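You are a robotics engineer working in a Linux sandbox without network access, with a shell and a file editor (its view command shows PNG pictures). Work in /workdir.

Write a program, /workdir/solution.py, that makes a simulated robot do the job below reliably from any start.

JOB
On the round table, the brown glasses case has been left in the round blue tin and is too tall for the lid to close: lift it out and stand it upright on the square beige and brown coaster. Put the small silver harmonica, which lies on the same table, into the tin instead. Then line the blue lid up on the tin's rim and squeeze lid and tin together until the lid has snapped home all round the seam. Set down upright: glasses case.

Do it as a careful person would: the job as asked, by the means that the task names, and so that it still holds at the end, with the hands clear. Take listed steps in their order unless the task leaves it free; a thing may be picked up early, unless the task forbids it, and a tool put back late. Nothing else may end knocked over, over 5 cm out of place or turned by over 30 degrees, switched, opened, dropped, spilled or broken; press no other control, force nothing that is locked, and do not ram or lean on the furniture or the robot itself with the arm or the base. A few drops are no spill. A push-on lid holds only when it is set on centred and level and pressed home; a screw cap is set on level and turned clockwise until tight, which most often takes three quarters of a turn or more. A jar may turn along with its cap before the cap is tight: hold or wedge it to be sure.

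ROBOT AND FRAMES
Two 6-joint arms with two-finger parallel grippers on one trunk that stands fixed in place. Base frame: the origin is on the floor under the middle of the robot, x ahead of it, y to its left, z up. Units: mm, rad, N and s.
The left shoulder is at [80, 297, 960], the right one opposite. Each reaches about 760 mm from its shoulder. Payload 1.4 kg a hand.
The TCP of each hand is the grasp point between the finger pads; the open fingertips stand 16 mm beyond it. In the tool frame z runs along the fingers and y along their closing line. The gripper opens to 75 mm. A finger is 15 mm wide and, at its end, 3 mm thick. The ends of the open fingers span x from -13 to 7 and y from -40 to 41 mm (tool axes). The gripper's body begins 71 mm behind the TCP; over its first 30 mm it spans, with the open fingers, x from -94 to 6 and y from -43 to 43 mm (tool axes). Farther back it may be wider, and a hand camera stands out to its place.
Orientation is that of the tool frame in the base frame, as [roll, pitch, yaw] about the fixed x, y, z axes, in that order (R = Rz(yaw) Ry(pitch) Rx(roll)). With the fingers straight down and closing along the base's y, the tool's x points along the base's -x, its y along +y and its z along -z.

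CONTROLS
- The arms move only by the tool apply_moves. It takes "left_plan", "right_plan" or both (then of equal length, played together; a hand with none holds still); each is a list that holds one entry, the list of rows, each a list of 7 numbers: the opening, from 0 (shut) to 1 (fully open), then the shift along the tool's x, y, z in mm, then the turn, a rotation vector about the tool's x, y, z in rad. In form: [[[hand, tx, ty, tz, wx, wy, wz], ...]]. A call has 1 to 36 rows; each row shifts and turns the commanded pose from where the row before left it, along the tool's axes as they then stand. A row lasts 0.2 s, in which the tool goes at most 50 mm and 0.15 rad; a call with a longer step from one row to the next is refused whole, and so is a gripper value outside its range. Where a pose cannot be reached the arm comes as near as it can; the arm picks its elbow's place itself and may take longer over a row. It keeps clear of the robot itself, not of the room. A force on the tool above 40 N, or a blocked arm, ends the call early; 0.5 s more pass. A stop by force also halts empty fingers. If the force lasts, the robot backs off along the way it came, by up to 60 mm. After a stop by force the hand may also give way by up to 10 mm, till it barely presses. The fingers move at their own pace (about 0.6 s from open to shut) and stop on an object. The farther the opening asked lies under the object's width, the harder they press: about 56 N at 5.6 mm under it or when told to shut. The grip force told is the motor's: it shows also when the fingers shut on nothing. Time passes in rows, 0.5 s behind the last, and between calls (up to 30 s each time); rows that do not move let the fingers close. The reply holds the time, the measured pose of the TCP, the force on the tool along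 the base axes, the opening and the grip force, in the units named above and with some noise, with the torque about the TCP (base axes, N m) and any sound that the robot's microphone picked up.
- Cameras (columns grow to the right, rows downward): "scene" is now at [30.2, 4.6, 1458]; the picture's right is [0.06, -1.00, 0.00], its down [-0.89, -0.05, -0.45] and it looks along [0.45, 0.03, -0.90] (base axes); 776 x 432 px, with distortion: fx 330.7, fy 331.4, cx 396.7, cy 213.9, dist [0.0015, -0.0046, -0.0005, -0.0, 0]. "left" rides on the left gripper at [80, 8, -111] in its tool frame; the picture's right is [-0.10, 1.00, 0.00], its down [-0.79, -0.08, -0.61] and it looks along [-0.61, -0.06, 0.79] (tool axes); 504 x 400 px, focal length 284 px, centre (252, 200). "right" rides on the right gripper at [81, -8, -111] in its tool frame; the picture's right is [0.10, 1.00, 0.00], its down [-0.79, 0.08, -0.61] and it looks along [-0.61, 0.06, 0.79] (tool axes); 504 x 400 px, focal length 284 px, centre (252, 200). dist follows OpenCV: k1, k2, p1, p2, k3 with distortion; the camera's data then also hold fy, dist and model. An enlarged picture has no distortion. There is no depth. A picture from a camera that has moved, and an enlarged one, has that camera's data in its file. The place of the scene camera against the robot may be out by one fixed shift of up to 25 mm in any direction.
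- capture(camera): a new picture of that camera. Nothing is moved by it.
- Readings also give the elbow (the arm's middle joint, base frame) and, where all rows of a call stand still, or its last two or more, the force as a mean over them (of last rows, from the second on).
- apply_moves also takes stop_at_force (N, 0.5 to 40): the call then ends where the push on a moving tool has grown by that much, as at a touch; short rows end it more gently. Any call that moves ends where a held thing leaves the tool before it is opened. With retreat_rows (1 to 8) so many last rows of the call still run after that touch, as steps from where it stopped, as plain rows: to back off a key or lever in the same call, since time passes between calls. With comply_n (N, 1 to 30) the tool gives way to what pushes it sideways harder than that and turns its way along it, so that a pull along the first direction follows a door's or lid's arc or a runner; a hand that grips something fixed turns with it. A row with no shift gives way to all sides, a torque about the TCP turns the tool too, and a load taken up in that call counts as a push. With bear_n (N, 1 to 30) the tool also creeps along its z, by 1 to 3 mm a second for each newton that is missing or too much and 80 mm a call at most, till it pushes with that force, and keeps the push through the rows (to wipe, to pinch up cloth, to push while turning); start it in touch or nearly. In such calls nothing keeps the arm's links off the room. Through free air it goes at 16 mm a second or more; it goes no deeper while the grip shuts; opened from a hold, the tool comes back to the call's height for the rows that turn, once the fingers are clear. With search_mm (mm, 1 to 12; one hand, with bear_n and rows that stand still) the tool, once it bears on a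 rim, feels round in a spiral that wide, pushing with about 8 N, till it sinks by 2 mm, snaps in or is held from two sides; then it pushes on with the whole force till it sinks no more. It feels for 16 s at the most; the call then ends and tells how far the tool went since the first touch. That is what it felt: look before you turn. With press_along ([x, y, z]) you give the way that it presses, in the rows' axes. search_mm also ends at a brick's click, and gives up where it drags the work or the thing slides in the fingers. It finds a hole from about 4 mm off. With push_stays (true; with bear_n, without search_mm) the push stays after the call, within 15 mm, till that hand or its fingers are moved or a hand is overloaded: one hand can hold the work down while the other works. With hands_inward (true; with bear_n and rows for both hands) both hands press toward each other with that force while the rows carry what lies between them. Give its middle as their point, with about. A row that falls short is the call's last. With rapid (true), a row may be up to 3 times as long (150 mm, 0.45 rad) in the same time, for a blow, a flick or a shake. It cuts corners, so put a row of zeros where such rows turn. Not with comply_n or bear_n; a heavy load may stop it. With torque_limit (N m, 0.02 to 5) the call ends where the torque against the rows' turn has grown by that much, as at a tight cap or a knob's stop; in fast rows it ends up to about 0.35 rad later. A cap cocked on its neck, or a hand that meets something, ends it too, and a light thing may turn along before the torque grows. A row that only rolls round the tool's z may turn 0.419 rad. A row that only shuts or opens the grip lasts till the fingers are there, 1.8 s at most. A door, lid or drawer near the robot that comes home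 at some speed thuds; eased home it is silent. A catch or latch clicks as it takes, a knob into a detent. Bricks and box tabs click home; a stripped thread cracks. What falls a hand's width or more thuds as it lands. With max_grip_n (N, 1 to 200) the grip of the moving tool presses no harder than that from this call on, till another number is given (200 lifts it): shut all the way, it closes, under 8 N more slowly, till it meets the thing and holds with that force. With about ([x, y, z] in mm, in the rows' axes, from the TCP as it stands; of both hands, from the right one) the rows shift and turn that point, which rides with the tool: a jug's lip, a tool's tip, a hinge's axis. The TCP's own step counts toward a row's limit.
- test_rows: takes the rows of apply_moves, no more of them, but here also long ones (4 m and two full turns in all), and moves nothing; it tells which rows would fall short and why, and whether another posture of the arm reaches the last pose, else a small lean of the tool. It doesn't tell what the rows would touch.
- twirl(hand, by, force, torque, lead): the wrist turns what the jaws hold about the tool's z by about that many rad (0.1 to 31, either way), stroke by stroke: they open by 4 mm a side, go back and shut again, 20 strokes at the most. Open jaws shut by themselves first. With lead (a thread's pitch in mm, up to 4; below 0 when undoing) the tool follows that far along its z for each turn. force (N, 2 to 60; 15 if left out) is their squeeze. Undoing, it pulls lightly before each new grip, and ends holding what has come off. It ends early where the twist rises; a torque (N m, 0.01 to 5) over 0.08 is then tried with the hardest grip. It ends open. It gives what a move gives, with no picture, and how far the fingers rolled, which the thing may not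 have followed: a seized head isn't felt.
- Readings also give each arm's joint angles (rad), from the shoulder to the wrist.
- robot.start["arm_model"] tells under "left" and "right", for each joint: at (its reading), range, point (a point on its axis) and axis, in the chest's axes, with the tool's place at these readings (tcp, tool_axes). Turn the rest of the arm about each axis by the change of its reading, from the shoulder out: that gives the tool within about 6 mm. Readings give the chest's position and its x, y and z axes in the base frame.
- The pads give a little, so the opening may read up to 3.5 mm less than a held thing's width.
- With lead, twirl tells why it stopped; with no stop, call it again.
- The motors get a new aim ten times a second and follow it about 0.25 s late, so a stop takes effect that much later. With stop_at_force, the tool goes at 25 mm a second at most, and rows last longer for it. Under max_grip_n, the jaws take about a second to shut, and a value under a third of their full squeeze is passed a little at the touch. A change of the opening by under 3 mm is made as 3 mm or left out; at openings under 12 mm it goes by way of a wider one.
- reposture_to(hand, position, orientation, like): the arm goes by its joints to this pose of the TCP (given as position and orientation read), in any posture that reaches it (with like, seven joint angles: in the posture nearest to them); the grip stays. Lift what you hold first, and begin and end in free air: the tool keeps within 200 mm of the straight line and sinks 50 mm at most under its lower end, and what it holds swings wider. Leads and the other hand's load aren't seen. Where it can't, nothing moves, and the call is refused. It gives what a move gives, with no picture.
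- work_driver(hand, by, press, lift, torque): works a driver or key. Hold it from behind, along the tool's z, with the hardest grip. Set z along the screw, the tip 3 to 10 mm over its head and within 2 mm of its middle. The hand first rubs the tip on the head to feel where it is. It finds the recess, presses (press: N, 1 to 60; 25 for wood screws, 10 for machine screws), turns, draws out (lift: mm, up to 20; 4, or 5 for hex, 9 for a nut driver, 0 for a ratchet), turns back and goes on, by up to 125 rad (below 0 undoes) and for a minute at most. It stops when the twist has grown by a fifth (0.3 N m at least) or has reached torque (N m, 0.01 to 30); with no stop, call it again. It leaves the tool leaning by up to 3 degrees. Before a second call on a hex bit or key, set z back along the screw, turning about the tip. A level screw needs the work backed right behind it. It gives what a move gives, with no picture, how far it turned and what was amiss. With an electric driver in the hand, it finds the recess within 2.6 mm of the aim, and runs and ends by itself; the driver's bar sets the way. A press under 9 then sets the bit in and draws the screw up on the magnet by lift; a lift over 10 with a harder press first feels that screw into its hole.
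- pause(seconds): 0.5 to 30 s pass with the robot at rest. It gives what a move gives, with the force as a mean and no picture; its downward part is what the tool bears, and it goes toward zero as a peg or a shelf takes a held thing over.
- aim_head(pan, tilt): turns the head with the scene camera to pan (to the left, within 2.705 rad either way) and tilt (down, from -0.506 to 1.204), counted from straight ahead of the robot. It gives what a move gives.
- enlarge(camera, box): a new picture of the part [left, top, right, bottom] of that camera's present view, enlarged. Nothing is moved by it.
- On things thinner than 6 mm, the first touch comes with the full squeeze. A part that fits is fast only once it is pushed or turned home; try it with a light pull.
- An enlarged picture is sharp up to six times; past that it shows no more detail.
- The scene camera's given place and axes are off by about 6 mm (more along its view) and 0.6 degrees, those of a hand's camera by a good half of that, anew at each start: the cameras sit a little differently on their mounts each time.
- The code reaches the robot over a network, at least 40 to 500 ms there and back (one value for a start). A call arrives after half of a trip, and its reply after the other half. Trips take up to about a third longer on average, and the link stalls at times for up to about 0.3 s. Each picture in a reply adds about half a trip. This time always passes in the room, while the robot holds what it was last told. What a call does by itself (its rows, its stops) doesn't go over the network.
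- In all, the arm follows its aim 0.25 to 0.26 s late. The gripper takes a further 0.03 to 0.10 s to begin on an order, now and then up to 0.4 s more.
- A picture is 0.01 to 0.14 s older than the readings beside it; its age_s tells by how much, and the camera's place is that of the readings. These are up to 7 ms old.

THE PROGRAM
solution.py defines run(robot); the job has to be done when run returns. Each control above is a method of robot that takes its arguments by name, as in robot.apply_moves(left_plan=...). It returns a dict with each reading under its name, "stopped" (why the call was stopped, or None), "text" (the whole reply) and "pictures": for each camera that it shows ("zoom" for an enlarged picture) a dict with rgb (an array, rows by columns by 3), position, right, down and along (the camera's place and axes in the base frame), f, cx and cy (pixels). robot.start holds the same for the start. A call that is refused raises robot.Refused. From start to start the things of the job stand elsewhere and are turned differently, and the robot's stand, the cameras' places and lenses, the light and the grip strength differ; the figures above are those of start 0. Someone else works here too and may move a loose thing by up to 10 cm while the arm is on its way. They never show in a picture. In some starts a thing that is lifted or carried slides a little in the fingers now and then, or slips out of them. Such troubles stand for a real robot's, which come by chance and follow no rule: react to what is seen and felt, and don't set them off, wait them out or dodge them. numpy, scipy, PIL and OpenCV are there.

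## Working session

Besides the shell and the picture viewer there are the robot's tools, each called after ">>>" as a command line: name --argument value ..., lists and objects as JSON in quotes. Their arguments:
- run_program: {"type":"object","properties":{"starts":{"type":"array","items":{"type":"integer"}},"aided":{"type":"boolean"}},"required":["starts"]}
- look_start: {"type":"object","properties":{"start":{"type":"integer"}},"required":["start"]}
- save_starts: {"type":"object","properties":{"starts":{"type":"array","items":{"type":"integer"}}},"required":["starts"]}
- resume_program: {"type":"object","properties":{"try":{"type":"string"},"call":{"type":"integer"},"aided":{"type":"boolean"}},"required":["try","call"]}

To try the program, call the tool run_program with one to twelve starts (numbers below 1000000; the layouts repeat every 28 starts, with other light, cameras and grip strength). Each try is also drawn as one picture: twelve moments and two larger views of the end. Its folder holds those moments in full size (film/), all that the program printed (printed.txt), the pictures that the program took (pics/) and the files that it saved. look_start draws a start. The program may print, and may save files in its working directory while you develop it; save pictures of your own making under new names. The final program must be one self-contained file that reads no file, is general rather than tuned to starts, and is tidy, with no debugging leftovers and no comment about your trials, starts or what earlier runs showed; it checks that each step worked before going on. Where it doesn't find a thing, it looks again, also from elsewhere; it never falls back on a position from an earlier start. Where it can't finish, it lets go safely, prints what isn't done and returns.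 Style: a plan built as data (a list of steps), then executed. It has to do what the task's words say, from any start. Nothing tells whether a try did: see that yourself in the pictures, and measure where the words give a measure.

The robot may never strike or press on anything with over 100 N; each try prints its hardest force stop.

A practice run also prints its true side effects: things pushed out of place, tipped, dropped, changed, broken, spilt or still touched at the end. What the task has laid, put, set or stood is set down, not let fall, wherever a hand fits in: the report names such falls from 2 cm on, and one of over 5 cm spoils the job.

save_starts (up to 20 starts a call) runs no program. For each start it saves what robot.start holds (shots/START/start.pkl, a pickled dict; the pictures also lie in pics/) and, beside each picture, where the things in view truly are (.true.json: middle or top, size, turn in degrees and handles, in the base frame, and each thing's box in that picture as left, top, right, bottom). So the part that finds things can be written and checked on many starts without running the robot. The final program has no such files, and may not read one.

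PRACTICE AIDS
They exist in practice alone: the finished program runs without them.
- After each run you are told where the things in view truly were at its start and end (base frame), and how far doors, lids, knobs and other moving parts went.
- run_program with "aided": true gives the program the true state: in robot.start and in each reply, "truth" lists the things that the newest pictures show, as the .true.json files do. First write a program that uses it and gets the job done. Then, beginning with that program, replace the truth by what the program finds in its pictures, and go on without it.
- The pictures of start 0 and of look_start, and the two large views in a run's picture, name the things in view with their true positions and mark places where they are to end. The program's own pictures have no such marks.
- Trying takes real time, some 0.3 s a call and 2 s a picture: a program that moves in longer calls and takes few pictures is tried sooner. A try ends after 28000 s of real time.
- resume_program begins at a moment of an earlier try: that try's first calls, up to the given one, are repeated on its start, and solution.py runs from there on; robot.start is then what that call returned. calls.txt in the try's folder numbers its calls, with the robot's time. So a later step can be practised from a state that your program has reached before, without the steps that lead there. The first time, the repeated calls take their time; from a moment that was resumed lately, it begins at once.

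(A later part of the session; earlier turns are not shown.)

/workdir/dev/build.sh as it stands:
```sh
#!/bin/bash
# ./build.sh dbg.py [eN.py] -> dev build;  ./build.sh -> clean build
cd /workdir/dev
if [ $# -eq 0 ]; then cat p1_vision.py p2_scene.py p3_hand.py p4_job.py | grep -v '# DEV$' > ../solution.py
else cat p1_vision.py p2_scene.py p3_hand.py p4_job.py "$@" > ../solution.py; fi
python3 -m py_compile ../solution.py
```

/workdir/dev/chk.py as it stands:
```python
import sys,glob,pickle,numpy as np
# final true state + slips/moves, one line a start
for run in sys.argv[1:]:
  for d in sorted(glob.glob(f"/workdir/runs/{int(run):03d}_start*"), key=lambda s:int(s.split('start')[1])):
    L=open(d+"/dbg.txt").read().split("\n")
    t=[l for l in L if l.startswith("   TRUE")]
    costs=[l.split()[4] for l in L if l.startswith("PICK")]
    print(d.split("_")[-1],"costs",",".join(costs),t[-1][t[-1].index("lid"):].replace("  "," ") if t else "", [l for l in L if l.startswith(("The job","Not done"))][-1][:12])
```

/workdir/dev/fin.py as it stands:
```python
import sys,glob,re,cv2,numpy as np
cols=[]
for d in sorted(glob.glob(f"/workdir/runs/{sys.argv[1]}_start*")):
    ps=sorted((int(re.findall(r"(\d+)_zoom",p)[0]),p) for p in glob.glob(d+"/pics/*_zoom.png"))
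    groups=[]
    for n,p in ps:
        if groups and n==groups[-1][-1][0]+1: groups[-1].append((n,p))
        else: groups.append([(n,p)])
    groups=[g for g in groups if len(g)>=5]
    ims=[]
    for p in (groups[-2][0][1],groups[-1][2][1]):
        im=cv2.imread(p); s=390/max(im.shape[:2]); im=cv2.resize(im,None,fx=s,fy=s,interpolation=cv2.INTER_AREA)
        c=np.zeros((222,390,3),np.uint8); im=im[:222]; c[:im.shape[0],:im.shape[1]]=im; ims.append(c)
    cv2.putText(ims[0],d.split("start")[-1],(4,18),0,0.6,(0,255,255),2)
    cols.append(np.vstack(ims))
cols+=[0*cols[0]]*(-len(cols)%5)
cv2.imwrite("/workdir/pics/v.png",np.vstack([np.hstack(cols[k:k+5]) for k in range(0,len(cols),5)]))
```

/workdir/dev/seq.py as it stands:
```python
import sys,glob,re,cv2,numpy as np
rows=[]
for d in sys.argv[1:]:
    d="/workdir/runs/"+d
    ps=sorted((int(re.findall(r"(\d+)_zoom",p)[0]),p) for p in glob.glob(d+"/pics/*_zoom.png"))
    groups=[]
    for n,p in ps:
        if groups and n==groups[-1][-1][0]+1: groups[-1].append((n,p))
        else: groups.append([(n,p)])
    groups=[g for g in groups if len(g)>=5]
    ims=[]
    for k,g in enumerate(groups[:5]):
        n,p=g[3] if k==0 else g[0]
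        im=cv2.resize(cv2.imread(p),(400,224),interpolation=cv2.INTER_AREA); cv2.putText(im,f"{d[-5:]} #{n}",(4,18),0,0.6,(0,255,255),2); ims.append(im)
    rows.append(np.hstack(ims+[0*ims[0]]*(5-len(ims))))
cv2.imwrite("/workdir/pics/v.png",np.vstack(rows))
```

```bash
cd /workdir/dev; python3 chk.py 30; ./build.sh; cp ../solution.py bak/solution_final2.py; md5sum ../solution.py; awk 'length>120' ../solution.py; python3 -m pyflakes ../solution.py 2>&1 | head; grep -n -i "DEV\|debug\|truth\|open(\|pickle" ../solution.py; diff bak/solution_final.py ../solution.py
```

```text
start16 costs 61,36,21,2 lid [ 0. 0. 72.] 118/0 coa [ 135. -110.  0.] 90/0 cas [ 137. -110.  5.] 180/0 har [ 3. -1. 4.] -1/0 The job is d
start7005 costs 180,37,12,0,0 lid [ 0. 0. 71.] 118/0 coa [ 135. -110.  0.] 90/0 cas [ 137. -110.  5.] 180/0 har [-4. 1. 4.] 1/0 The job is d
start7010 costs 46,33,9,0 lid [ 0. 0. 71.] 120/0 coa [ 135. -110.  0.] 90/0 cas [ 139. -113.  5.] -180/0 har [-16.  0.  4.] 1/0 The job is d
start7011 costs 31,32,0 lid [ 0. 0. 71.] 120/0 coa [ 135. -110.  0.] 90/0 cas [ 134. -111.  5.] -90/0 har [6. 0. 4.] -180/0 The job is d
6e705a02c077eb538b47207f709536e8  ../solution.py
python3.13: No module named pyflakes
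88:    """The covariance of a change, from standard deviations: one for all axes or one for each."""
164c164,165
<     return [Edge("rim", TIN_RADIUS * out + UP * TIN_HEIGHT, along, 0.3),
---
>     rim = near | (eye[2] > TIN_HEIGHT)
>     return [Edge("rim", TIN_RADIUS * out[rim] + UP * TIN_HEIGHT, along[rim], 0.3),
677c678,679
< # The room to leave on the way, in the order of Table.clearance, and the outline points that fix a hand's pose.
---
> # The room to leave on the way, in the order of Table.clearance; the outline points that fix a hand's pose;
> # and how far that pose may stray from where the hand's usual error puts it.
679a682
> GREATEST_STRAY = 40
718,719c721,723
<     measures, and whose covariance, the doubt, grows with each move. The camera's mount and the grip,
<     which is the frame of the thing to be handled, are given in the tool frame.
---
>     measures, and whose covariance, the doubt, grows with each move. Each step starts anew from the usual
>     error, which is measured with the whole table in view. The camera's mount and the grip, which is the
>     frame of the thing to be handled, are given in the tool frame.
726c730,731
<         self.error, self.doubt = np.zeros(6), spread(16, 3.5 * DEG)
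---
>         self.error = self.usual_error = np.zeros(6)
>         self.doubt = self.usual_doubt = spread(16, 3.5 * DEG)
880a886
>         self.error, self.doubt = self.usual_error, self.usual_doubt
941,942c947,951
<             fit, poses = self.locate(view, self.doubt + spread(7, 2 * DEG))
<         borne_out = [name for name in fit.visible if share(fit, name) >= 0.8 * LOOKS[name].proof]
---
>             # A moved target must not pass for an error of the hand, so the other things decide between the fits.
>             fit, poses = max(self.locate(view, self.doubt + spread(7, 2 * DEG)), (fit, poses),
>                              key=lambda found: sum(n for name, n in found[0].matched.items() if name != target))
>         is_credible = not target or norm(fit.values[:3] - self.usual_error[:3]) < GREATEST_STRAY
>         borne_out = [name for name in fit.visible if is_credible and share(fit, name) >= 0.8 * LOOKS[name].proof]
1109a1119
>         hand.usual_error, hand.usual_doubt = hand.error, hand.doubt + spread(5, 1.2 * DEG)
```

>>> run_program --starts '[8018,8019,8026,8027,8028,8029,8030,8031,8032,8033]'

```text
start 8018: the program ran to its end; ended at 207 s after 145 calls; force stops 0; side effects: none; picture: runs/031_start8018/film.png
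truly, at the start (base frame, mm): glasses case middle [430.0, 230.0, 709.0], turned 90.0 degrees; coaster middle [565.0, 120.0, 662.0], turned 90.0 degrees; harmonica middle [549.0, -35.0, 670.0], turned -70.0 degrees; biscuit tin top [430.0, 230.0, 664.0], turned 90.0 degrees; biscuit tin middle [430.0, 230.0, 702.0], turned 90.0 degrees; lid middle [390.0, 20.0, 677.0], turned 90.0 degrees; controller piano seventh c key middle [264.0, 516.0, 758.0], slid to -0.0 (shut 0.0, open 10.0); controller piano sixth b key middle [246.0, 514.0, 758.0], slid to -0.0 (shut 0.0, open 10.0); controller piano seventh d key middle [290.0, 519.0, 758.0], slid to -0.0 (shut 0.0, open 10.0); controller piano seventh e key middle [316.0, 521.0, 758.0], slid to -0.0 (shut 0.0, open 10.0); controller piano sixth a key middle [220.0, 511.0, 758.0], slid to -0.0 (shut 0.0, open 10.0); controller piano seventh f key middle [335.0, 521.0, 758.0], slid to -0.0 (shut 0.0, open 10.0); controller piano sixth g key middle [195.0, 509.0, 758.0], slid to -0.0 (shut 0.0, open 10.0); controller piano seventh g key middle [360.0, 524.0, 758.0], slid to -0.0 (shut 0.0, open 10.0); mixer power switch middle [504.0, -346.0, 888.0], turned to 46.0 degrees (shut 0.0, open 46.0); controller piano seventh a key middle [385.0, 526.0, 758.0], slid to -0.0 (shut 0.0, open 10.0)
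truly, at the end (base frame, mm): glasses case middle [566.0, 120.0, 710.0], turned 180.0 degrees; coaster middle [565.0, 120.0, 662.0], turned 90.0 degrees; biscuit tin middle [430.0, 230.0, 702.0], turned 90.0 degrees; controller piano sixth b key middle [246.0, 514.0, 758.0], slid to -0.0 (shut 0.0, open 10.0); controller piano sixth a key middle [220.0, 511.0, 758.0], slid to -0.0 (shut 0.0, open 10.0); controller piano seventh c key middle [264.0, 516.0, 758.0], slid to -0.0 (shut 0.0, open 10.0); controller piano sixth g key middle [195.0, 509.0, 758.0], slid to -0.0 (shut 0.0, open 10.0); controller piano sixth a sharp key middle [231.0, 548.0, 770.0], slid to -0.0 (shut 0.0, open 10.0); controller piano seventh d key middle [290.0, 519.0, 758.0], slid to -0.0 (shut 0.0, open 10.0); controller piano sixth g sharp key middle [205.0, 545.0, 770.0], slid to -0.0 (shut 0.0, open 10.0); controller piano seventh c sharp key middle [273.0, 551.0, 770.0], slid to -0.0 (shut 0.0, open 10.0); controller piano sixth f key middle [170.0, 507.0, 758.0], slid to -0.0 (shut 0.0, open 10.0); controller piano sixth f sharp key middle [178.0, 543.0, 770.0], slid to -0.0 (shut 0.0, open 10.0); controller piano seventh e key middle [316.0, 521.0, 758.0], slid to -0.0 (shut 0.0, open 10.0); controller piano seventh d sharp key middle [301.0, 554.0, 770.0], slid to -0.0 (shut 0.0, open 10.0); controller piano seventh f key middle [335.0, 521.0, 758.0], slid to -0.0 (shut 0.0, open 10.0)
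truly, parts that move: controller piano seventh c key slides from 0 (shut) to 10 (open) mm: -0 at the start, -0 to -0 on the way, -0 at the end; controller piano sixth b key slides from 0 (shut) to 10 (open) mm: -0 at the start, -0 to -0 on the way, -0 at the end; controller piano seventh d key slides from 0 (shut) to 10 (open) mm: -0 at the start, -0 to -0 on the way, -0 at the end; controller piano seventh e key slides from 0 (shut) to 10 (open) mm: -0 at the start, -0 to -0 on the way, -0 at the end; controller piano sixth a key slides from 0 (shut) to 10 (open) mm: -0 at the start, -0 to -0 on the way, -0 at the end; controller piano seventh f key slides from 0 (shut) to 10 (open) mm: -0 at the start, -0 to -0 on the way, -0 at the end; controller piano sixth g key slides from 0 (shut) to 10 (open) mm: -0 at the start, -0 to -0 on the way, -0 at the end; controller piano seventh g key slides from 0 (shut) to 10 (open) mm: -0 at the start, -0 to -0 on the way, -0 at the end
Next: bring the harmonica within easy reach of the tin
Next: stand the glasses case on the coaster
Next: lay the harmonica in the tin
Next: line the lid up and press it home
The job is done.

start 8019: the program ran to its end; ended at 200 s after 126 calls; force stops 0; side effects: none; picture: runs/031_start8019/film.png
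truly, at the start (base frame, mm): glasses case middle [380.0, 280.0, 709.0], turned 90.0 degrees; coaster middle [515.0, 170.0, 662.0], turned 90.0 degrees; harmonica middle [588.0, -6.0, 670.0], turned 157.0 degrees; biscuit tin top [380.0, 280.0, 664.0], turned 90.0 degrees; biscuit tin middle [380.0, 280.0, 702.0], turned 90.0 degrees; lid middle [340.0, 70.0, 677.0], turned 90.0 degrees; controller piano seventh g key middle [310.0, 574.0, 758.0], slid to -0.0 (shut 0.0, open 10.0); controller piano seventh f key middle [284.0, 571.0, 758.0], slid to -0.0 (shut 0.0, open 10.0); controller piano seventh a key middle [335.0, 576.0, 758.0], slid to -0.0 (shut 0.0, open 10.0); controller piano seventh e key middle [265.0, 571.0, 758.0], slid to -0.0 (shut 0.0, open 10.0); controller piano seventh b key middle [360.0, 578.0, 758.0], slid to -0.0 (shut 0.0, open 10.0); controller piano seventh d key middle [240.0, 569.0, 758.0], slid to -0.0 (shut 0.0, open 10.0); controller piano seventh c key middle [214.0, 567.0, 758.0], slid to -0.0 (shut 0.0, open 10.0); controller piano eighth c key middle [380.0, 589.0, 758.0], slid to -0.0 (shut 0.0, open 10.0); controller piano sixth b key middle [195.0, 564.0, 758.0], slid to -0.0 (shut 0.0, open 10.0); stand magnifier middle [570.0, 310.0, 733.0], turned 82.0 degrees
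truly, at the end (base frame, mm): glasses case middle [515.0, 171.0, 710.0], turned -89.0 degrees; coaster middle [515.0, 170.0, 662.0], turned 90.0 degrees; biscuit tin middle [380.0, 280.0, 702.0], turned 90.0 degrees; mixer gain knob middle [425.0, -413.0, 896.0], turned to 108.0 degrees (shut 0.0, open 270.0); mixer spare plug middle [470.0, -407.0, 945.0], turned 60.0 degrees; mixer out plug middle [524.0, -332.0, 941.0], turned 60.0 degrees; controller piano seventh d key middle [240.0, 569.0, 758.0], slid to -0.0 (shut 0.0, open 10.0); controller piano seventh c key middle [214.0, 567.0, 758.0], slid to -0.0 (shut 0.0, open 10.0); controller piano seventh e key middle [265.0, 571.0, 758.0], slid to -0.0 (shut 0.0, open 10.0); controller piano sixth b key middle [195.0, 564.0, 758.0], slid to -0.0 (shut 0.0, open 10.0); controller piano seventh f key middle [284.0, 571.0, 758.0], slid to -0.0 (shut 0.0, open 10.0); mixer mic plug middle [455.0, -432.0, 945.0], turned 60.0 degrees; controller piano sixth a key middle [170.0, 562.0, 758.0], slid to -0.0 (shut 0.0, open 10.0); controller piano seventh g key middle [310.0, 574.0, 758.0], slid to -0.0 (shut 0.0, open 10.0); controller piano seventh c sharp key middle [223.0, 601.0, 770.0], slid to -0.0 (shut 0.0, open 10.0); controller piano seventh d sharp key middle [251.0, 604.0, 770.0], slid to -0.0 (shut 0.0, open 10.0)
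truly, parts that move: controller piano seventh g key slides from 0 (shut) to 10 (open) mm: -0 at the start, -0 to -0 on the way, -0 at the end; controller piano seventh f key slides from 0 (shut) to 10 (open) mm: -0 at the start, -0 to -0 on the way, -0 at the end; controller piano seventh a key slides from 0 (shut) to 10 (open) mm: -0 at the start, -0 to -0 on the way, -0 at the end; controller piano seventh e key slides from 0 (shut) to 10 (open) mm: -0 at the start, -0 to -0 on the way, -0 at the end; controller piano seventh b key slides from 0 (shut) to 10 (open) mm: -0 at the start, -0 to -0 on the way, -0 at the end; controller piano seventh d key slides from 0 (shut) to 10 (open) mm: -0 at the start, -0 to -0 on the way, -0 at the end; controller piano seventh c key slides from 0 (shut) to 10 (open) mm: -0 at the start, -0 to -0 on the way, -0 at the end; controller piano eighth c key slides from 0 (shut) to 10 (open) mm: -0 at the start, -0 to -0 on the way, -0 at the end
Next: stand the glasses case on the coaster
Next: lay the harmonica in the tin
Next: line the lid up and press it home
The job is done.

start 8026: the program ran to its end; ended at 239 s after 137 calls; force stops 0; side effects: none; picture: runs/031_start8026/film.png
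truly, at the start (base frame, mm): glasses case middle [430.0, 230.0, 709.0], turned 90.0 degrees; coaster middle [565.0, 120.0, 662.0], turned 90.0 degrees; harmonica middle [534.0, -65.0, 670.0], turned -72.0 degrees; biscuit tin top [430.0, 230.0, 664.0], turned 90.0 degrees; biscuit tin middle [430.0, 230.0, 702.0], turned 90.0 degrees; controller piano sixth g sharp key middle [205.0, 545.0, 770.0], slid to -0.0 (shut 0.0, open 10.0); controller piano sixth f sharp key middle [178.0, 543.0, 770.0], slid to -0.0 (shut 0.0, open 10.0); controller piano sixth a sharp key middle [231.0, 548.0, 770.0], slid to -0.0 (shut 0.0, open 10.0); controller piano sixth d sharp key middle [136.0, 539.0, 770.0], slid to -0.0 (shut 0.0, open 10.0); controller piano sixth g key middle [195.0, 509.0, 758.0], slid to -0.0 (shut 0.0, open 10.0); controller piano sixth a key middle [220.0, 512.0, 758.0], slid to -0.0 (shut 0.0, open 10.0); controller piano seventh c sharp key middle [273.0, 551.0, 770.0], slid to -0.0 (shut 0.0, open 10.0); controller piano sixth f key middle [170.0, 507.0, 758.0], slid to -0.0 (shut 0.0, open 10.0); controller piano sixth b key middle [245.0, 514.0, 758.0], slid to -0.0 (shut 0.0, open 10.0); controller piano sixth e key middle [151.0, 507.0, 758.0], slid to -0.0 (shut 0.0, open 10.0); controller piano seventh c key middle [264.0, 517.0, 758.0], slid to -0.0 (shut 0.0, open 10.0)
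truly, at the end (base frame, mm): glasses case middle [569.0, 118.0, 710.0], turned 180.0 degrees; coaster middle [565.0, 120.0, 662.0], turned 90.0 degrees; biscuit tin middle [430.0, 230.0, 702.0], turned 90.0 degrees; controller piano sixth b key middle [245.0, 514.0, 758.0], slid to -0.0 (shut 0.0, open 10.0); controller piano sixth a key middle [220.0, 512.0, 758.0], slid to -0.0 (shut 0.0, open 10.0); controller piano seventh c key middle [264.0, 517.0, 758.0], slid to -0.0 (shut 0.0, open 10.0); controller piano sixth g key middle [195.0, 509.0, 758.0], slid to -0.0 (shut 0.0, open 10.0); controller piano sixth a sharp key middle [231.0, 548.0, 770.0], slid to -0.0 (shut 0.0, open 10.0); controller piano seventh d key middle [290.0, 519.0, 758.0], slid to -0.0 (shut 0.0, open 10.0); controller piano sixth g sharp key middle [205.0, 545.0, 770.0], slid to -0.0 (shut 0.0, open 10.0); controller piano seventh c sharp key middle [273.0, 551.0, 770.0], slid to -0.0 (shut 0.0, open 10.0); controller piano sixth f key middle [170.0, 507.0, 758.0], slid to -0.0 (shut 0.0, open 10.0); controller piano sixth f sharp key middle [178.0, 543.0, 770.0], slid to -0.0 (shut 0.0, open 10.0); controller piano seventh e key middle [315.0, 521.0, 758.0], slid to -0.0 (shut 0.0, open 10.0); controller piano seventh d sharp key middle [301.0, 554.0, 770.0], slid to -0.0 (shut 0.0, open 10.0); controller piano seventh f key middle [335.0, 521.0, 758.0], slid to -0.0 (shut 0.0, open 10.0)
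truly, parts that move: controller piano sixth g sharp key slides from 0 (shut) to 10 (open) mm: -0 at the start, -0 to -0 on the way, -0 at the end; controller piano sixth f sharp key slides from 0 (shut) to 10 (open) mm: -0 at the start, -0 to -0 on the way, -0 at the end; controller piano sixth a sharp key slides from 0 (shut) to 10 (open) mm: -0 at the start, -0 to -0 on the way, -0 at the end; controller piano sixth d sharp key slides from 0 (shut) to 10 (open) mm: -0 at the start, -0 to -0 on the way, -0 at the end; controller piano sixth g key slides from 0 (shut) to 10 (open) mm: -0 at the start, -0 to -0 on the way, -0 at the end; controller piano sixth a key slides from 0 (shut) to 10 (open) mm: -0 at the start, -0 to -0 on the way, -0 at the end; controller piano seventh c sharp key slides from 0 (shut) to 10 (open) mm: -0 at the start, -0 to -0 on the way, -0 at the end; controller piano sixth f key slides from 0 (shut) to 10 (open) mm: -0 at the start, -0 to -0 on the way, -0 at the end
Next: bring the harmonica within easy reach of the tin
Next: stand the glasses case on the coaster
Next: lay the harmonica in the tin
Next: line the lid up and press it home
The job is done.

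start 8027: the program ran to its end; ended at 184 s after 124 calls; force stops 0; side effects: none; picture: runs/031_start8027/film.png
truly, at the start (base frame, mm): glasses case middle [430.0, 280.0, 709.0], turned 90.0 degrees; coaster middle [565.0, 170.0, 662.0], turned 90.0 degrees; harmonica middle [566.0, 60.0, 670.0], turned -52.0 degrees; biscuit tin top [430.0, 280.0, 664.0], turned 90.0 degrees; biscuit tin middle [430.0, 280.0, 702.0], turned 90.0 degrees; lid middle [390.0, 70.0, 677.0], turned 90.0 degrees; controller piano sixth b key middle [245.0, 564.0, 758.0], slid to -0.0 (shut 0.0, open 10.0); controller piano sixth a key middle [220.0, 562.0, 758.0], slid to -0.0 (shut 0.0, open 10.0); controller piano seventh c key middle [264.0, 567.0, 758.0], slid to -0.0 (shut 0.0, open 10.0); controller piano seventh d key middle [290.0, 569.0, 758.0], slid to -0.0 (shut 0.0, open 10.0); controller piano sixth g key middle [195.0, 559.0, 758.0], slid to -0.0 (shut 0.0, open 10.0); controller piano seventh e key middle [315.0, 571.0, 758.0], slid to -0.0 (shut 0.0, open 10.0); controller piano sixth f key middle [170.0, 557.0, 758.0], slid to -0.0 (shut 0.0, open 10.0); controller piano seventh f key middle [334.0, 571.0, 758.0], slid to -0.0 (shut 0.0, open 10.0); controller piano sixth e key middle [151.0, 557.0, 758.0], slid to -0.0 (shut 0.0, open 10.0); controller piano seventh g key middle [360.0, 574.0, 758.0], slid to -0.0 (shut 0.0, open 10.0)
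truly, at the end (base frame, mm): glasses case middle [567.0, 170.0, 710.0], turned 180.0 degrees; coaster middle [565.0, 170.0, 662.0], turned 90.0 degrees; biscuit tin middle [430.0, 280.0, 702.0], turned 90.0 degrees; mixer power switch middle [504.0, -296.0, 888.0], turned to 46.0 degrees (shut 0.0, open 46.0); controller piano sixth b key middle [245.0, 564.0, 758.0], slid to -0.0 (shut 0.0, open 10.0); controller piano sixth a key middle [220.0, 562.0, 758.0], slid to -0.0 (shut 0.0, open 10.0); controller piano seventh c key middle [264.0, 567.0, 758.0], slid to -0.0 (shut 0.0, open 10.0); controller piano sixth g key middle [195.0, 559.0, 758.0], slid to -0.0 (shut 0.0, open 10.0); controller piano seventh d key middle [290.0, 569.0, 758.0], slid to -0.0 (shut 0.0, open 10.0); controller piano sixth f key middle [170.0, 557.0, 758.0], slid to -0.0 (shut 0.0, open 10.0); mixer gain knob middle [475.0, -413.0, 896.0], turned to 108.0 degrees (shut 0.0, open 270.0); controller piano sixth a sharp key middle [231.0, 598.0, 770.0], slid to -0.0 (shut 0.0, open 10.0); controller piano sixth g sharp key middle [205.0, 595.0, 770.0], slid to -0.0 (shut 0.0, open 10.0); controller piano seventh c sharp key middle [273.0, 601.0, 770.0], slid to -0.0 (shut 0.0, open 10.0); controller piano seventh e key middle [315.0, 571.0, 758.0], slid to -0.0 (shut 0.0, open 10.0); controller piano sixth e key middle [151.0, 557.0, 758.0], slid to -0.0 (shut 0.0, open 10.0)
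truly, parts that move: controller piano sixth b key slides from 0 (shut) to 10 (open) mm: -0 at the start, -0 to -0 on the way, -0 at the end; controller piano sixth a key slides from 0 (shut) to 10 (open) mm: -0 at the start, -0 to -0 on the way, -0 at the end; controller piano seventh c key slides from 0 (shut) to 10 (open) mm: -0 at the start, -0 to -0 on the way, -0 at the end; controller piano seventh d key slides from 0 (shut) to 10 (open) mm: -0 at the start, -0 to -0 on the way, -0 at the end; controller piano sixth g key slides from 0 (shut) to 10 (open) mm: -0 at the start, -0 to -0 on the way, -0 at the end; controller piano seventh e key slides from 0 (shut) to 10 (open) mm: -0 at the start, -0 to -0 on the way, -0 at the end; controller piano sixth f key slides from 0 (shut) to 10 (open) mm: -0 at the start, -0 to -0 on the way, -0 at the end; controller piano seventh f key slides from 0 (shut) to 10 (open) mm: -0 at the start, -0 to -0 on the way, -0 at the end
Next: bring the harmonica within easy reach of the tin
Trouble: the harmonica is not where it was
Next: stand the glasses case on the coaster
Next: lay the harmonica in the tin
Next: line the lid up and press it home
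The job is done.

start 8028: the program ran to its end; ended at 234 s after 156 calls; force stops 0; side effects: none; picture: runs/031_start8028/film.png
truly, at the start (base frame, mm): glasses case middle [430.0, 230.0, 709.0], turned 90.0 degrees; coaster middle [565.0, 120.0, 662.0], turned 90.0 degrees; harmonica middle [630.0, -30.0, 670.0], turned -1.0 degrees; biscuit tin top [430.0, 230.0, 664.0], turned 90.0 degrees; biscuit tin middle [430.0, 230.0, 702.0], turned 90.0 degrees; controller piano seventh d key middle [290.0, 519.0, 758.0], slid to -0.0 (shut 0.0, open 10.0); controller piano seventh e key middle [315.0, 521.0, 758.0], slid to -0.0 (shut 0.0, open 10.0); controller piano seventh c key middle [264.0, 517.0, 758.0], slid to -0.0 (shut 0.0, open 10.0); controller piano seventh f key middle [335.0, 521.0, 758.0], slid to -0.0 (shut 0.0, open 10.0); controller piano sixth b key middle [245.0, 514.0, 758.0], slid to -0.0 (shut 0.0, open 10.0); controller piano seventh g key middle [360.0, 524.0, 758.0], slid to -0.0 (shut 0.0, open 10.0); controller piano sixth a key middle [220.0, 512.0, 758.0], slid to -0.0 (shut 0.0, open 10.0); controller piano seventh a key middle [385.0, 526.0, 758.0], slid to -0.0 (shut 0.0, open 10.0); controller piano sixth g key middle [195.0, 509.0, 758.0], slid to -0.0 (shut 0.0, open 10.0); controller piano seventh b key middle [410.0, 528.0, 758.0], slid to -0.0 (shut 0.0, open 10.0); controller piano seventh d sharp key middle [301.0, 554.0, 770.0], slid to -0.0 (shut 0.0, open 10.0)
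truly, at the end (base frame, mm): glasses case middle [566.0, 119.0, 710.0], turned 180.0 degrees; coaster middle [565.0, 120.0, 662.0], turned 90.0 degrees; biscuit tin middle [430.0, 230.0, 702.0], turned 90.0 degrees; controller piano sixth b key middle [245.0, 514.0, 758.0], slid to -0.0 (shut 0.0, open 10.0); controller piano sixth a key middle [220.0, 512.0, 758.0], slid to -0.0 (shut 0.0, open 10.0); controller piano seventh c key middle [264.0, 517.0, 758.0], slid to -0.0 (shut 0.0, open 10.0); controller piano sixth a sharp key middle [231.0, 548.0, 770.0], slid to -0.0 (shut 0.0, open 10.0); controller piano sixth g key middle [195.0, 509.0, 758.0], slid to -0.0 (shut 0.0, open 10.0); controller piano sixth g sharp key middle [205.0, 545.0, 770.0], slid to -0.0 (shut 0.0, open 10.0); controller piano seventh d key middle [290.0, 519.0, 758.0], slid to -0.0 (shut 0.0, open 10.0); controller piano seventh c sharp key middle [273.0, 551.0, 770.0], slid to -0.0 (shut 0.0, open 10.0); controller piano sixth f key middle [170.0, 507.0, 758.0], slid to -0.0 (shut 0.0, open 10.0); controller piano sixth f sharp key middle [178.0, 543.0, 770.0], slid to -0.0 (shut 0.0, open 10.0); controller piano seventh d sharp key middle [301.0, 554.0, 770.0], slid to -0.0 (shut 0.0, open 10.0); controller piano seventh e key middle [315.0, 521.0, 758.0], slid to -0.0 (shut 0.0, open 10.0); controller piano sixth e key middle [151.0, 507.0, 758.0], slid to -0.0 (shut 0.0, open 10.0)
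truly, parts that move: controller piano seventh d key slides from 0 (shut) to 10 (open) mm: -0 at the start, -0 to -0 on the way, -0 at the end; controller piano seventh e key slides from 0 (shut) to 10 (open) mm: -0 at the start, -0 to -0 on the way, -0 at the end; controller piano seventh c key slides from 0 (shut) to 10 (open) mm: -0 at the start, -0 to -0 on the way, -0 at the end; controller piano seventh f key slides from 0 (shut) to 10 (open) mm: -0 at the start, -0 to -0 on the way, -0 at the end; controller piano sixth b key slides from 0 (shut) to 10 (open) mm: -0 at the start, -0 to -0 on the way, -0 at the end; controller piano seventh g key slides from 0 (shut) to 10 (open) mm: -0 at the start, -0 to -0 on the way, -0 at the end; controller piano sixth a key slides from 0 (shut) to 10 (open) mm: -0 at the start, -0 to -0 on the way, -0 at the end; controller piano seventh a key slides from 0 (shut) to 10 (open) mm: -0 at the start, -0 to -0 on the way, -0 at the end
Next: bring the harmonica within easy reach of the tin
Trouble: the harmonica is not where it was
Next: bring the harmonica within easy reach of the tin
Next: stand the glasses case on the coaster
Next: lay the harmonica in the tin
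Next: line the lid up and press it home
The job is done.

start 8029: the program ran to its end; ended at 218 s after 143 calls; force stops 0; side effects: none; picture: runs/031_start8029/film.png
truly, at the start (base frame, mm): glasses case middle [480.0, 230.0, 709.0], turned 90.0 degrees; coaster middle [615.0, 120.0, 662.0], turned 90.0 degrees; harmonica middle [578.0, 7.0, 670.0], turned 102.0 degrees; biscuit tin top [480.0, 230.0, 664.0], turned 90.0 degrees; biscuit tin middle [480.0, 230.0, 702.0], turned 90.0 degrees; lid middle [440.0, 20.0, 677.0], turned 90.0 degrees; controller piano sixth a key middle [270.0, 512.0, 758.0], slid to -0.0 (shut 0.0, open 10.0); controller piano sixth b key middle [295.0, 514.0, 758.0], slid to -0.0 (shut 0.0, open 10.0); controller piano sixth g key middle [245.0, 509.0, 758.0], slid to -0.0 (shut 0.0, open 10.0); controller piano seventh c key middle [314.0, 517.0, 758.0], slid to -0.0 (shut 0.0, open 10.0); controller piano sixth f key middle [220.0, 507.0, 758.0], slid to -0.0 (shut 0.0, open 10.0); controller piano seventh d key middle [340.0, 519.0, 758.0], slid to -0.0 (shut 0.0, open 10.0); controller piano sixth e key middle [201.0, 507.0, 758.0], slid to -0.0 (shut 0.0, open 10.0); controller piano seventh e key middle [365.0, 521.0, 758.0], slid to -0.0 (shut 0.0, open 10.0); controller piano seventh f key middle [385.0, 521.0, 758.0], slid to -0.0 (shut 0.0, open 10.0); controller piano sixth a sharp key middle [281.0, 548.0, 770.0], slid to -0.0 (shut 0.0, open 10.0)
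truly, at the end (base frame, mm): glasses case middle [616.0, 121.0, 710.0], turned 180.0 degrees; coaster middle [615.0, 120.0, 662.0], turned 90.0 degrees; biscuit tin middle [481.0, 231.0, 702.0], turned 90.0 degrees; controller piano sixth g key middle [245.0, 509.0, 758.0], slid to -0.0 (shut 0.0, open 10.0); controller piano sixth f key middle [220.0, 507.0, 758.0], slid to -0.0 (shut 0.0, open 10.0); controller piano sixth a key middle [270.0, 512.0, 758.0], slid to -0.0 (shut 0.0, open 10.0); controller piano sixth e key middle [201.0, 507.0, 758.0], slid to -0.0 (shut 0.0, open 10.0); controller piano sixth f sharp key middle [228.0, 543.0, 770.0], slid to -0.0 (shut 0.0, open 10.0); controller piano sixth g sharp key middle [255.0, 545.0, 770.0], slid to -0.0 (shut 0.0, open 10.0); controller piano sixth b key middle [295.0, 514.0, 758.0], slid to -0.0 (shut 0.0, open 10.0); controller piano sixth a sharp key middle [281.0, 548.0, 770.0], slid to -0.0 (shut 0.0, open 10.0); controller piano sixth d sharp key middle [186.0, 539.0, 770.0], slid to -0.0 (shut 0.0, open 10.0); controller piano sixth d key middle [175.0, 505.0, 758.0], slid to -0.0 (shut 0.0, open 10.0); controller piano seventh c key middle [314.0, 517.0, 758.0], slid to -0.0 (shut 0.0, open 10.0); controller piano seventh c sharp key middle [323.0, 552.0, 770.0], slid to -0.0 (shut 0.0, open 10.0); controller piano seventh d key middle [340.0, 519.0, 758.0], slid to -0.0 (shut 0.0, open 10.0)
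truly, parts that move: controller piano sixth a key slides from 0 (shut) to 10 (open) mm: -0 at the start, -0 to -0 on the way, -0 at the end; controller piano sixth b key slides from 0 (shut) to 10 (open) mm: -0 at the start, -0 to -0 on the way, -0 at the end; controller piano sixth g key slides from 0 (shut) to 10 (open) mm: -0 at the start, -0 to -0 on the way, -0 at the end; controller piano seventh c key slides from 0 (shut) to 10 (open) mm: -0 at the start, -0 to -0 on the way, -0 at the end; controller piano sixth f key slides from 0 (shut) to 10 (open) mm: -0 at the start, -0 to -0 on the way, -0 at the end; controller piano seventh d key slides from 0 (shut) to 10 (open) mm: -0 at the start, -0 to -0 on the way, -0 at the end; controller piano sixth e key slides from 0 (shut) to 10 (open) mm: -0 at the start, -0 to -0 on the way, -0 at the end; controller piano seventh e key slides from 0 (shut) to 10 (open) mm: -0 at the start, -0 to -0 on the way, -0 at the end
Next: bring the harmonica within easy reach of the tin
Next: stand the glasses case on the coaster
Next: lay the harmonica in the tin
Next: line the lid up and press it home
The job is done.

start 8030: the program ran to its end; ended at 260 s after 149 calls; force stops 0; side effects: none; picture: runs/031_start8030/film.png
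truly, at the start (base frame, mm): glasses case middle [380.0, 230.0, 709.0], turned 90.0 degrees; coaster middle [515.0, 120.0, 662.0], turned 90.0 degrees; harmonica middle [592.0, -33.0, 670.0], turned -112.0 degrees; biscuit tin top [380.0, 230.0, 664.0], turned 90.0 degrees; biscuit tin middle [380.0, 230.0, 702.0], turned 90.0 degrees; lid middle [340.0, 20.0, 677.0], turned 90.0 degrees; controller piano seventh f key middle [285.0, 521.0, 758.0], slid to -0.0 (shut 0.0, open 10.0); controller piano seventh g key middle [310.0, 524.0, 758.0], slid to -0.0 (shut 0.0, open 10.0); controller piano seventh e key middle [265.0, 521.0, 758.0], slid to -0.0 (shut 0.0, open 10.0); controller piano seventh a key middle [335.0, 526.0, 758.0], slid to -0.0 (shut 0.0, open 10.0); controller piano seventh d key middle [240.0, 519.0, 758.0], slid to -0.0 (shut 0.0, open 10.0); controller piano seventh b key middle [360.0, 528.0, 758.0], slid to -0.0 (shut 0.0, open 10.0); controller piano seventh c key middle [214.0, 517.0, 758.0], slid to -0.0 (shut 0.0, open 10.0); controller piano sixth b key middle [195.0, 514.0, 758.0], slid to -0.0 (shut 0.0, open 10.0); controller piano eighth c key middle [380.0, 539.0, 758.0], slid to -0.0 (shut 0.0, open 10.0); controller piano seventh f sharp key middle [293.0, 558.0, 770.0], slid to -0.0 (shut 0.0, open 10.0)
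truly, at the end (base frame, mm): glasses case middle [517.0, 119.0, 710.0], turned 180.0 degrees; coaster middle [515.0, 120.0, 662.0], turned 90.0 degrees; biscuit tin middle [380.0, 230.0, 702.0], turned 90.0 degrees; controller piano seventh d key middle [240.0, 519.0, 758.0], slid to -0.0 (shut 0.0, open 10.0); controller piano seventh e key middle [265.0, 521.0, 758.0], slid to -0.0 (shut 0.0, open 10.0); controller piano seventh c key middle [214.0, 517.0, 758.0], slid to -0.0 (shut 0.0, open 10.0); mixer main knob middle [471.0, -383.0, 896.0], turned to 162.0 degrees (shut 0.0, open 270.0); controller piano seventh f key middle [285.0, 521.0, 758.0], slid to -0.0 (shut 0.0, open 10.0); controller piano sixth b key middle [195.0, 514.0, 758.0], slid to -0.0 (shut 0.0, open 10.0); controller piano seventh d sharp key middle [251.0, 554.0, 770.0], slid to -0.0 (shut 0.0, open 10.0); controller piano seventh c sharp key middle [223.0, 551.0, 770.0], slid to -0.0 (shut 0.0, open 10.0); controller piano seventh g key middle [310.0, 524.0, 758.0], slid to -0.0 (shut 0.0, open 10.0); controller piano sixth a key middle [170.0, 512.0, 758.0], slid to -0.0 (shut 0.0, open 10.0); controller piano seventh f sharp key middle [293.0, 558.0, 770.0], slid to -0.0 (shut 0.0, open 10.0); controller piano sixth a sharp key middle [181.0, 548.0, 770.0], slid to -0.0 (shut 0.0, open 10.0); mixer keys level knob middle [448.0, -423.0, 896.0], turned to 162.0 degrees (shut 0.0, open 270.0)
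truly, parts that move: controller piano seventh f key slides from 0 (shut) to 10 (open) mm: -0 at the start, -0 to -0 on the way, -0 at the end; controller piano seventh g key slides from 0 (shut) to 10 (open) mm: -0 at the start, -0 to -0 on the way, -0 at the end; controller piano seventh e key slides from 0 (shut) to 10 (open) mm: -0 at the start, -0 to -0 on the way, -0 at the end; controller piano seventh a key slides from 0 (shut) to 10 (open) mm: -0 at the start, -0 to -0 on the way, -0 at the end; controller piano seventh d key slides from 0 (shut) to 10 (open) mm: -0 at the start, -0 to -0 on the way, -0 at the end; controller piano seventh b key slides from 0 (shut) to 10 (open) mm: -0 at the start, -0 to -0 on the way, -0 at the end; controller piano seventh c key slides from 0 (shut) to 10 (open) mm: -0 at the start, -0 to -0 on the way, -0 at the end; controller piano sixth b key slides from 0 (shut) to 10 (open) mm: -0 at the start, -0 to -0 on the way, -0 at the end
Next: bring the harmonica within easy reach of the tin
Trouble: the harmonica is not where it was
Next: bring the harmonica within easy reach of the tin
Next: stand the glasses case on the coaster
Next: lay the harmonica in the tin
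Next: line the lid up and press it home
The job is done.

start 8031: the program ran to its end; ended at 169 s after 110 calls; force stops 0; side effects: none; picture: runs/031_start8031/film.png
truly, at the start (base frame, mm): glasses case middle [430.0, 280.0, 709.0], turned 90.0 degrees; coaster middle [565.0, 170.0, 662.0], turned 90.0 degrees; harmonica middle [566.0, 77.0, 670.0], turned -158.0 degrees; biscuit tin top [430.0, 280.0, 664.0], turned 90.0 degrees; biscuit tin middle [430.0, 280.0, 702.0], turned 90.0 degrees; lid middle [390.0, 70.0, 677.0], turned 90.0 degrees; controller piano seventh c key middle [264.0, 567.0, 758.0], slid to -0.0 (shut 0.0, open 10.0); controller piano seventh d key middle [290.0, 569.0, 758.0], slid to -0.0 (shut 0.0, open 10.0); controller piano sixth b key middle [245.0, 564.0, 758.0], slid to -0.0 (shut 0.0, open 10.0); controller piano seventh e key middle [315.0, 571.0, 758.0], slid to -0.0 (shut 0.0, open 10.0); controller piano seventh f key middle [334.0, 571.0, 758.0], slid to -0.0 (shut 0.0, open 10.0); controller piano sixth a key middle [220.0, 562.0, 758.0], slid to -0.0 (shut 0.0, open 10.0); controller piano sixth g key middle [195.0, 559.0, 758.0], slid to -0.0 (shut 0.0, open 10.0); controller piano seventh g key middle [360.0, 574.0, 758.0], slid to -0.0 (shut 0.0, open 10.0); controller piano seventh a key middle [385.0, 576.0, 758.0], slid to -0.0 (shut 0.0, open 10.0); controller piano seventh c sharp key middle [273.0, 601.0, 770.0], slid to -0.0 (shut 0.0, open 10.0)
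truly, at the end (base frame, mm): glasses case middle [568.0, 170.0, 710.0], turned 179.0 degrees; coaster middle [565.0, 170.0, 662.0], turned 90.0 degrees; biscuit tin middle [430.0, 280.0, 702.0], turned 90.0 degrees; mixer power switch middle [504.0, -296.0, 888.0], turned to 46.0 degrees (shut 0.0, open 46.0); controller piano sixth b key middle [245.0, 564.0, 758.0], slid to -0.0 (shut 0.0, open 10.0); controller piano sixth a key middle [220.0, 562.0, 758.0], slid to -0.0 (shut 0.0, open 10.0); controller piano seventh c key middle [264.0, 567.0, 758.0], slid to -0.0 (shut 0.0, open 10.0); controller piano sixth g key middle [195.0, 559.0, 758.0], slid to -0.0 (shut 0.0, open 10.0); controller piano seventh d key middle [290.0, 569.0, 758.0], slid to -0.0 (shut 0.0, open 10.0); controller piano sixth f key middle [170.0, 557.0, 758.0], slid to -0.0 (shut 0.0, open 10.0); controller piano sixth a sharp key middle [231.0, 598.0, 770.0], slid to -0.0 (shut 0.0, open 10.0); controller piano sixth g sharp key middle [205.0, 595.0, 770.0], slid to -0.0 (shut 0.0, open 10.0); controller piano seventh c sharp key middle [273.0, 601.0, 770.0], slid to -0.0 (shut 0.0, open 10.0); mixer gain knob middle [475.0, -413.0, 896.0], turned to 108.0 degrees (shut 0.0, open 270.0); controller piano seventh e key middle [315.0, 571.0, 758.0], slid to -0.0 (shut 0.0, open 10.0); controller piano sixth e key middle [151.0, 557.0, 758.0], slid to -0.0 (shut 0.0, open 10.0)
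truly, parts that move: controller piano seventh c key slides from 0 (shut) to 10 (open) mm: -0 at the start, -0 to -0 on the way, -0 at the end; controller piano seventh d key slides from 0 (shut) to 10 (open) mm: -0 at the start, -0 to -0 on the way, -0 at the end; controller piano sixth b key slides from 0 (shut) to 10 (open) mm: -0 at the start, -0 to -0 on the way, -0 at the end; controller piano seventh e key slides from 0 (shut) to 10 (open) mm: -0 at the start, -0 to -0 on the way, -0 at the end; controller piano seventh f key slides from 0 (shut) to 10 (open) mm: -0 at the start, -0 to -0 on the way, -0 at the end; controller piano sixth a key slides from 0 (shut) to 10 (open) mm: -0 at the start, -0 to -0 on the way, -0 at the end; controller piano sixth g key slides from 0 (shut) to 10 (open) mm: -0 at the start, -0 to -0 on the way, -0 at the end; controller piano seventh g key slides from 0 (shut) to 10 (open) mm: -0 at the start, -0 to -0 on the way, -0 at the end
Next: stand the glasses case on the coaster
Next: lay the harmonica in the tin
Next: line the lid up and press it home
The job is done.

start 8032: the program ran to its end; ended at 159 s after 110 calls; force stops 0; side effects: none; picture: runs/031_start8032/film.png
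truly, at the start (base frame, mm): glasses case middle [430.0, 230.0, 709.0], turned 90.0 degrees; coaster middle [565.0, 120.0, 662.0], turned 90.0 degrees; harmonica middle [563.0, 19.0, 670.0], turned 164.0 degrees; biscuit tin top [430.0, 230.0, 664.0], turned 90.0 degrees; biscuit tin middle [430.0, 230.0, 702.0], turned 90.0 degrees; lid middle [390.0, 20.0, 677.0], turned 90.0 degrees; controller piano seventh g key middle [360.0, 524.0, 758.0], slid to -0.0 (shut 0.0, open 10.0); controller piano seventh f key middle [335.0, 521.0, 758.0], slid to -0.0 (shut 0.0, open 10.0); controller piano seventh a key middle [385.0, 526.0, 758.0], slid to -0.0 (shut 0.0, open 10.0); controller piano seventh e key middle [315.0, 521.0, 758.0], slid to -0.0 (shut 0.0, open 10.0); controller piano seventh b key middle [410.0, 528.0, 758.0], slid to -0.0 (shut 0.0, open 10.0); controller piano seventh d key middle [290.0, 519.0, 758.0], slid to -0.0 (shut 0.0, open 10.0); controller piano seventh c key middle [264.0, 517.0, 758.0], slid to -0.0 (shut 0.0, open 10.0); controller piano eighth c key middle [430.0, 539.0, 758.0], slid to -0.0 (shut 0.0, open 10.0); controller piano sixth b key middle [245.0, 514.0, 758.0], slid to -0.0 (shut 0.0, open 10.0); controller piano seventh f sharp key middle [343.0, 558.0, 770.0], slid to -0.0 (shut 0.0, open 10.0)
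truly, at the end (base frame, mm): glasses case middle [570.0, 119.0, 710.0], turned 180.0 degrees; coaster middle [565.0, 120.0, 662.0], turned 90.0 degrees; biscuit tin middle [430.0, 230.0, 702.0], turned 90.0 degrees; controller piano sixth b key middle [245.0, 514.0, 758.0], slid to -0.0 (shut 0.0, open 10.0); controller piano sixth a key middle [220.0, 512.0, 758.0], slid to -0.0 (shut 0.0, open 10.0); controller piano seventh c key middle [264.0, 517.0, 758.0], slid to -0.0 (shut 0.0, open 10.0); controller piano sixth a sharp key middle [231.0, 548.0, 770.0], slid to -0.0 (shut 0.0, open 10.0); controller piano sixth g key middle [195.0, 509.0, 758.0], slid to -0.0 (shut 0.0, open 10.0); controller piano seventh d key middle [290.0, 519.0, 758.0], slid to -0.0 (shut 0.0, open 10.0); controller piano sixth g sharp key middle [205.0, 545.0, 770.0], slid to -0.0 (shut 0.0, open 10.0); controller piano seventh c sharp key middle [273.0, 551.0, 770.0], slid to -0.0 (shut 0.0, open 10.0); controller piano sixth f key middle [170.0, 507.0, 758.0], slid to -0.0 (shut 0.0, open 10.0); controller piano sixth f sharp key middle [178.0, 543.0, 770.0], slid to -0.0 (shut 0.0, open 10.0); controller piano seventh e key middle [315.0, 521.0, 758.0], slid to -0.0 (shut 0.0, open 10.0); controller piano seventh d sharp key middle [301.0, 554.0, 770.0], slid to -0.0 (shut 0.0, open 10.0); controller piano seventh f key middle [335.0, 521.0, 758.0], slid to -0.0 (shut 0.0, open 10.0)
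truly, parts that move: controller piano seventh g key slides from 0 (shut) to 10 (open) mm: -0 at the start, -0 to -0 on the way, -0 at the end; controller piano seventh f key slides from 0 (shut) to 10 (open) mm: -0 at the start, -0 to -0 on the way, -0 at the end; controller piano seventh a key slides from 0 (shut) to 10 (open) mm: -0 at the start, -0 to -0 on the way, -0 at the end; controller piano seventh e key slides from 0 (shut) to 10 (open) mm: -0 at the start, -0 to -0 on the way, -0 at the end; controller piano seventh b key slides from 0 (shut) to 10 (open) mm: -0 at the start, -0 to -0 on the way, -0 at the end; controller piano seventh d key slides from 0 (shut) to 10 (open) mm: -0 at the start, -0 to -0 on the way, -0 at the end; controller piano seventh c key slides from 0 (shut) to 10 (open) mm: -0 at the start, -0 to -0 on the way, -0 at the end; controller piano eighth c key slides from 0 (shut) to 10 (open) mm: -0 at the start, -0 to -0 on the way, -0 at the end
Next: stand the glasses case on the coaster
Next: lay the harmonica in the tin
Next: line the lid up and press it home
The job is done.

start 8033: the program ran to its end; ended at 212 s after 143 calls; force stops 0; side effects: none; picture: runs/031_start8033/film.png
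truly, at the start (base frame, mm): glasses case middle [380.0, 280.0, 709.0], turned 90.0 degrees; coaster middle [515.0, 170.0, 662.0], turned 90.0 degrees; harmonica middle [508.0, 13.0, 670.0], turned 89.0 degrees; biscuit tin middle [380.0, 280.0, 702.0], turned 90.0 degrees; lid middle [340.0, 70.0, 677.0], turned 90.0 degrees; controller piano seventh f key middle [285.0, 571.0, 758.0], slid to -0.0 (shut 0.0, open 10.0); controller piano seventh e key middle [266.0, 571.0, 758.0], slid to -0.0 (shut 0.0, open 10.0); controller piano seventh d key middle [240.0, 569.0, 758.0], slid to -0.0 (shut 0.0, open 10.0); controller piano seventh g key middle [310.0, 574.0, 758.0], slid to -0.0 (shut 0.0, open 10.0); controller piano seventh c key middle [214.0, 566.0, 758.0], slid to -0.0 (shut 0.0, open 10.0); controller piano sixth b key middle [196.0, 564.0, 758.0], slid to -0.0 (shut 0.0, open 10.0); controller piano seventh a key middle [335.0, 576.0, 758.0], slid to -0.0 (shut 0.0, open 10.0); controller piano seventh b key middle [360.0, 578.0, 758.0], slid to -0.0 (shut 0.0, open 10.0); controller piano seventh d sharp key middle [251.0, 604.0, 770.0], slid to -0.0 (shut 0.0, open 10.0); controller piano seventh f sharp key middle [293.0, 607.0, 770.0], slid to -0.0 (shut 0.0, open 10.0); controller piano seventh c sharp key middle [223.0, 601.0, 770.0], slid to -0.0 (shut 0.0, open 10.0)
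truly, at the end (base frame, mm): glasses case middle [516.0, 168.0, 710.0], turned 90.0 degrees; coaster middle [515.0, 170.0, 662.0], turned 90.0 degrees; biscuit tin middle [380.0, 280.0, 702.0], turned 90.0 degrees; mixer gain knob middle [425.0, -413.0, 896.0], turned to 108.0 degrees (shut 0.0, open 270.0); mixer spare plug middle [470.0, -407.0, 945.0], turned 60.0 degrees; mixer mic plug middle [455.0, -433.0, 945.0], turned 60.0 degrees; controller piano seventh d key middle [240.0, 569.0, 758.0], slid to -0.0 (shut 0.0, open 10.0); controller piano seventh c key middle [214.0, 566.0, 758.0], slid to -0.0 (shut 0.0, open 10.0); controller piano seventh e key middle [266.0, 571.0, 758.0], slid to -0.0 (shut 0.0, open 10.0); controller piano sixth b key middle [196.0, 564.0, 758.0], slid to -0.0 (shut 0.0, open 10.0); controller piano seventh f key middle [285.0, 571.0, 758.0], slid to -0.0 (shut 0.0, open 10.0); controller piano sixth a key middle [170.0, 561.0, 758.0], slid to -0.0 (shut 0.0, open 10.0); controller piano seventh g key middle [310.0, 574.0, 758.0], slid to -0.0 (shut 0.0, open 10.0); controller piano seventh c sharp key middle [223.0, 601.0, 770.0], slid to -0.0 (shut 0.0, open 10.0); controller piano seventh d sharp key middle [251.0, 604.0, 770.0], slid to -0.0 (shut 0.0, open 10.0); controller piano seventh a key middle [335.0, 576.0, 758.0], slid to -0.0 (shut 0.0, open 10.0)
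truly, parts that move: controller piano seventh f key slides from 0 (shut) to 10 (open) mm: -0 at the start, -0 to -0 on the way, -0 at the end; controller piano seventh e key slides from 0 (shut) to 10 (open) mm: -0 at the start, -0 to -0 on the way, -0 at the end; controller piano seventh d key slides from 0 (shut) to 10 (open) mm: -0 at the start, -0 to -0 on the way, -0 at the end; controller piano seventh g key slides from 0 (shut) to 10 (open) mm: -0 at the start, -0 to -0 on the way, -0 at the end; controller piano seventh c key slides from 0 (shut) to 10 (open) mm: -0 at the start, -0 to -0 on the way, -0 at the end; controller piano sixth b key slides from 0 (shut) to 10 (open) mm: -0 at the start, -0 to -0 on the way, -0 at the end; controller piano seventh a key slides from 0 (shut) to 10 (open) mm: -0 at the start, -0 to -0 on the way, -0 at the end; controller piano seventh b key slides from 0 (shut) to 10 (open) mm: -0 at the start, -0 to -0 on the way, -0 at the end
Next: stand the glasses case on the coaster
Next: bring the harmonica within easy reach of the tin
Next: lay the harmonica in the tin
Next: line the lid up and press it home
The job is done.
```

```bash
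cd /workdir/dev; python3 seq.py 031_start8027 031_start8028 031_start8030; cp ../pics/v.png ../pics/v2.png; python3 fin.py 031
```

```text
(no output)
```

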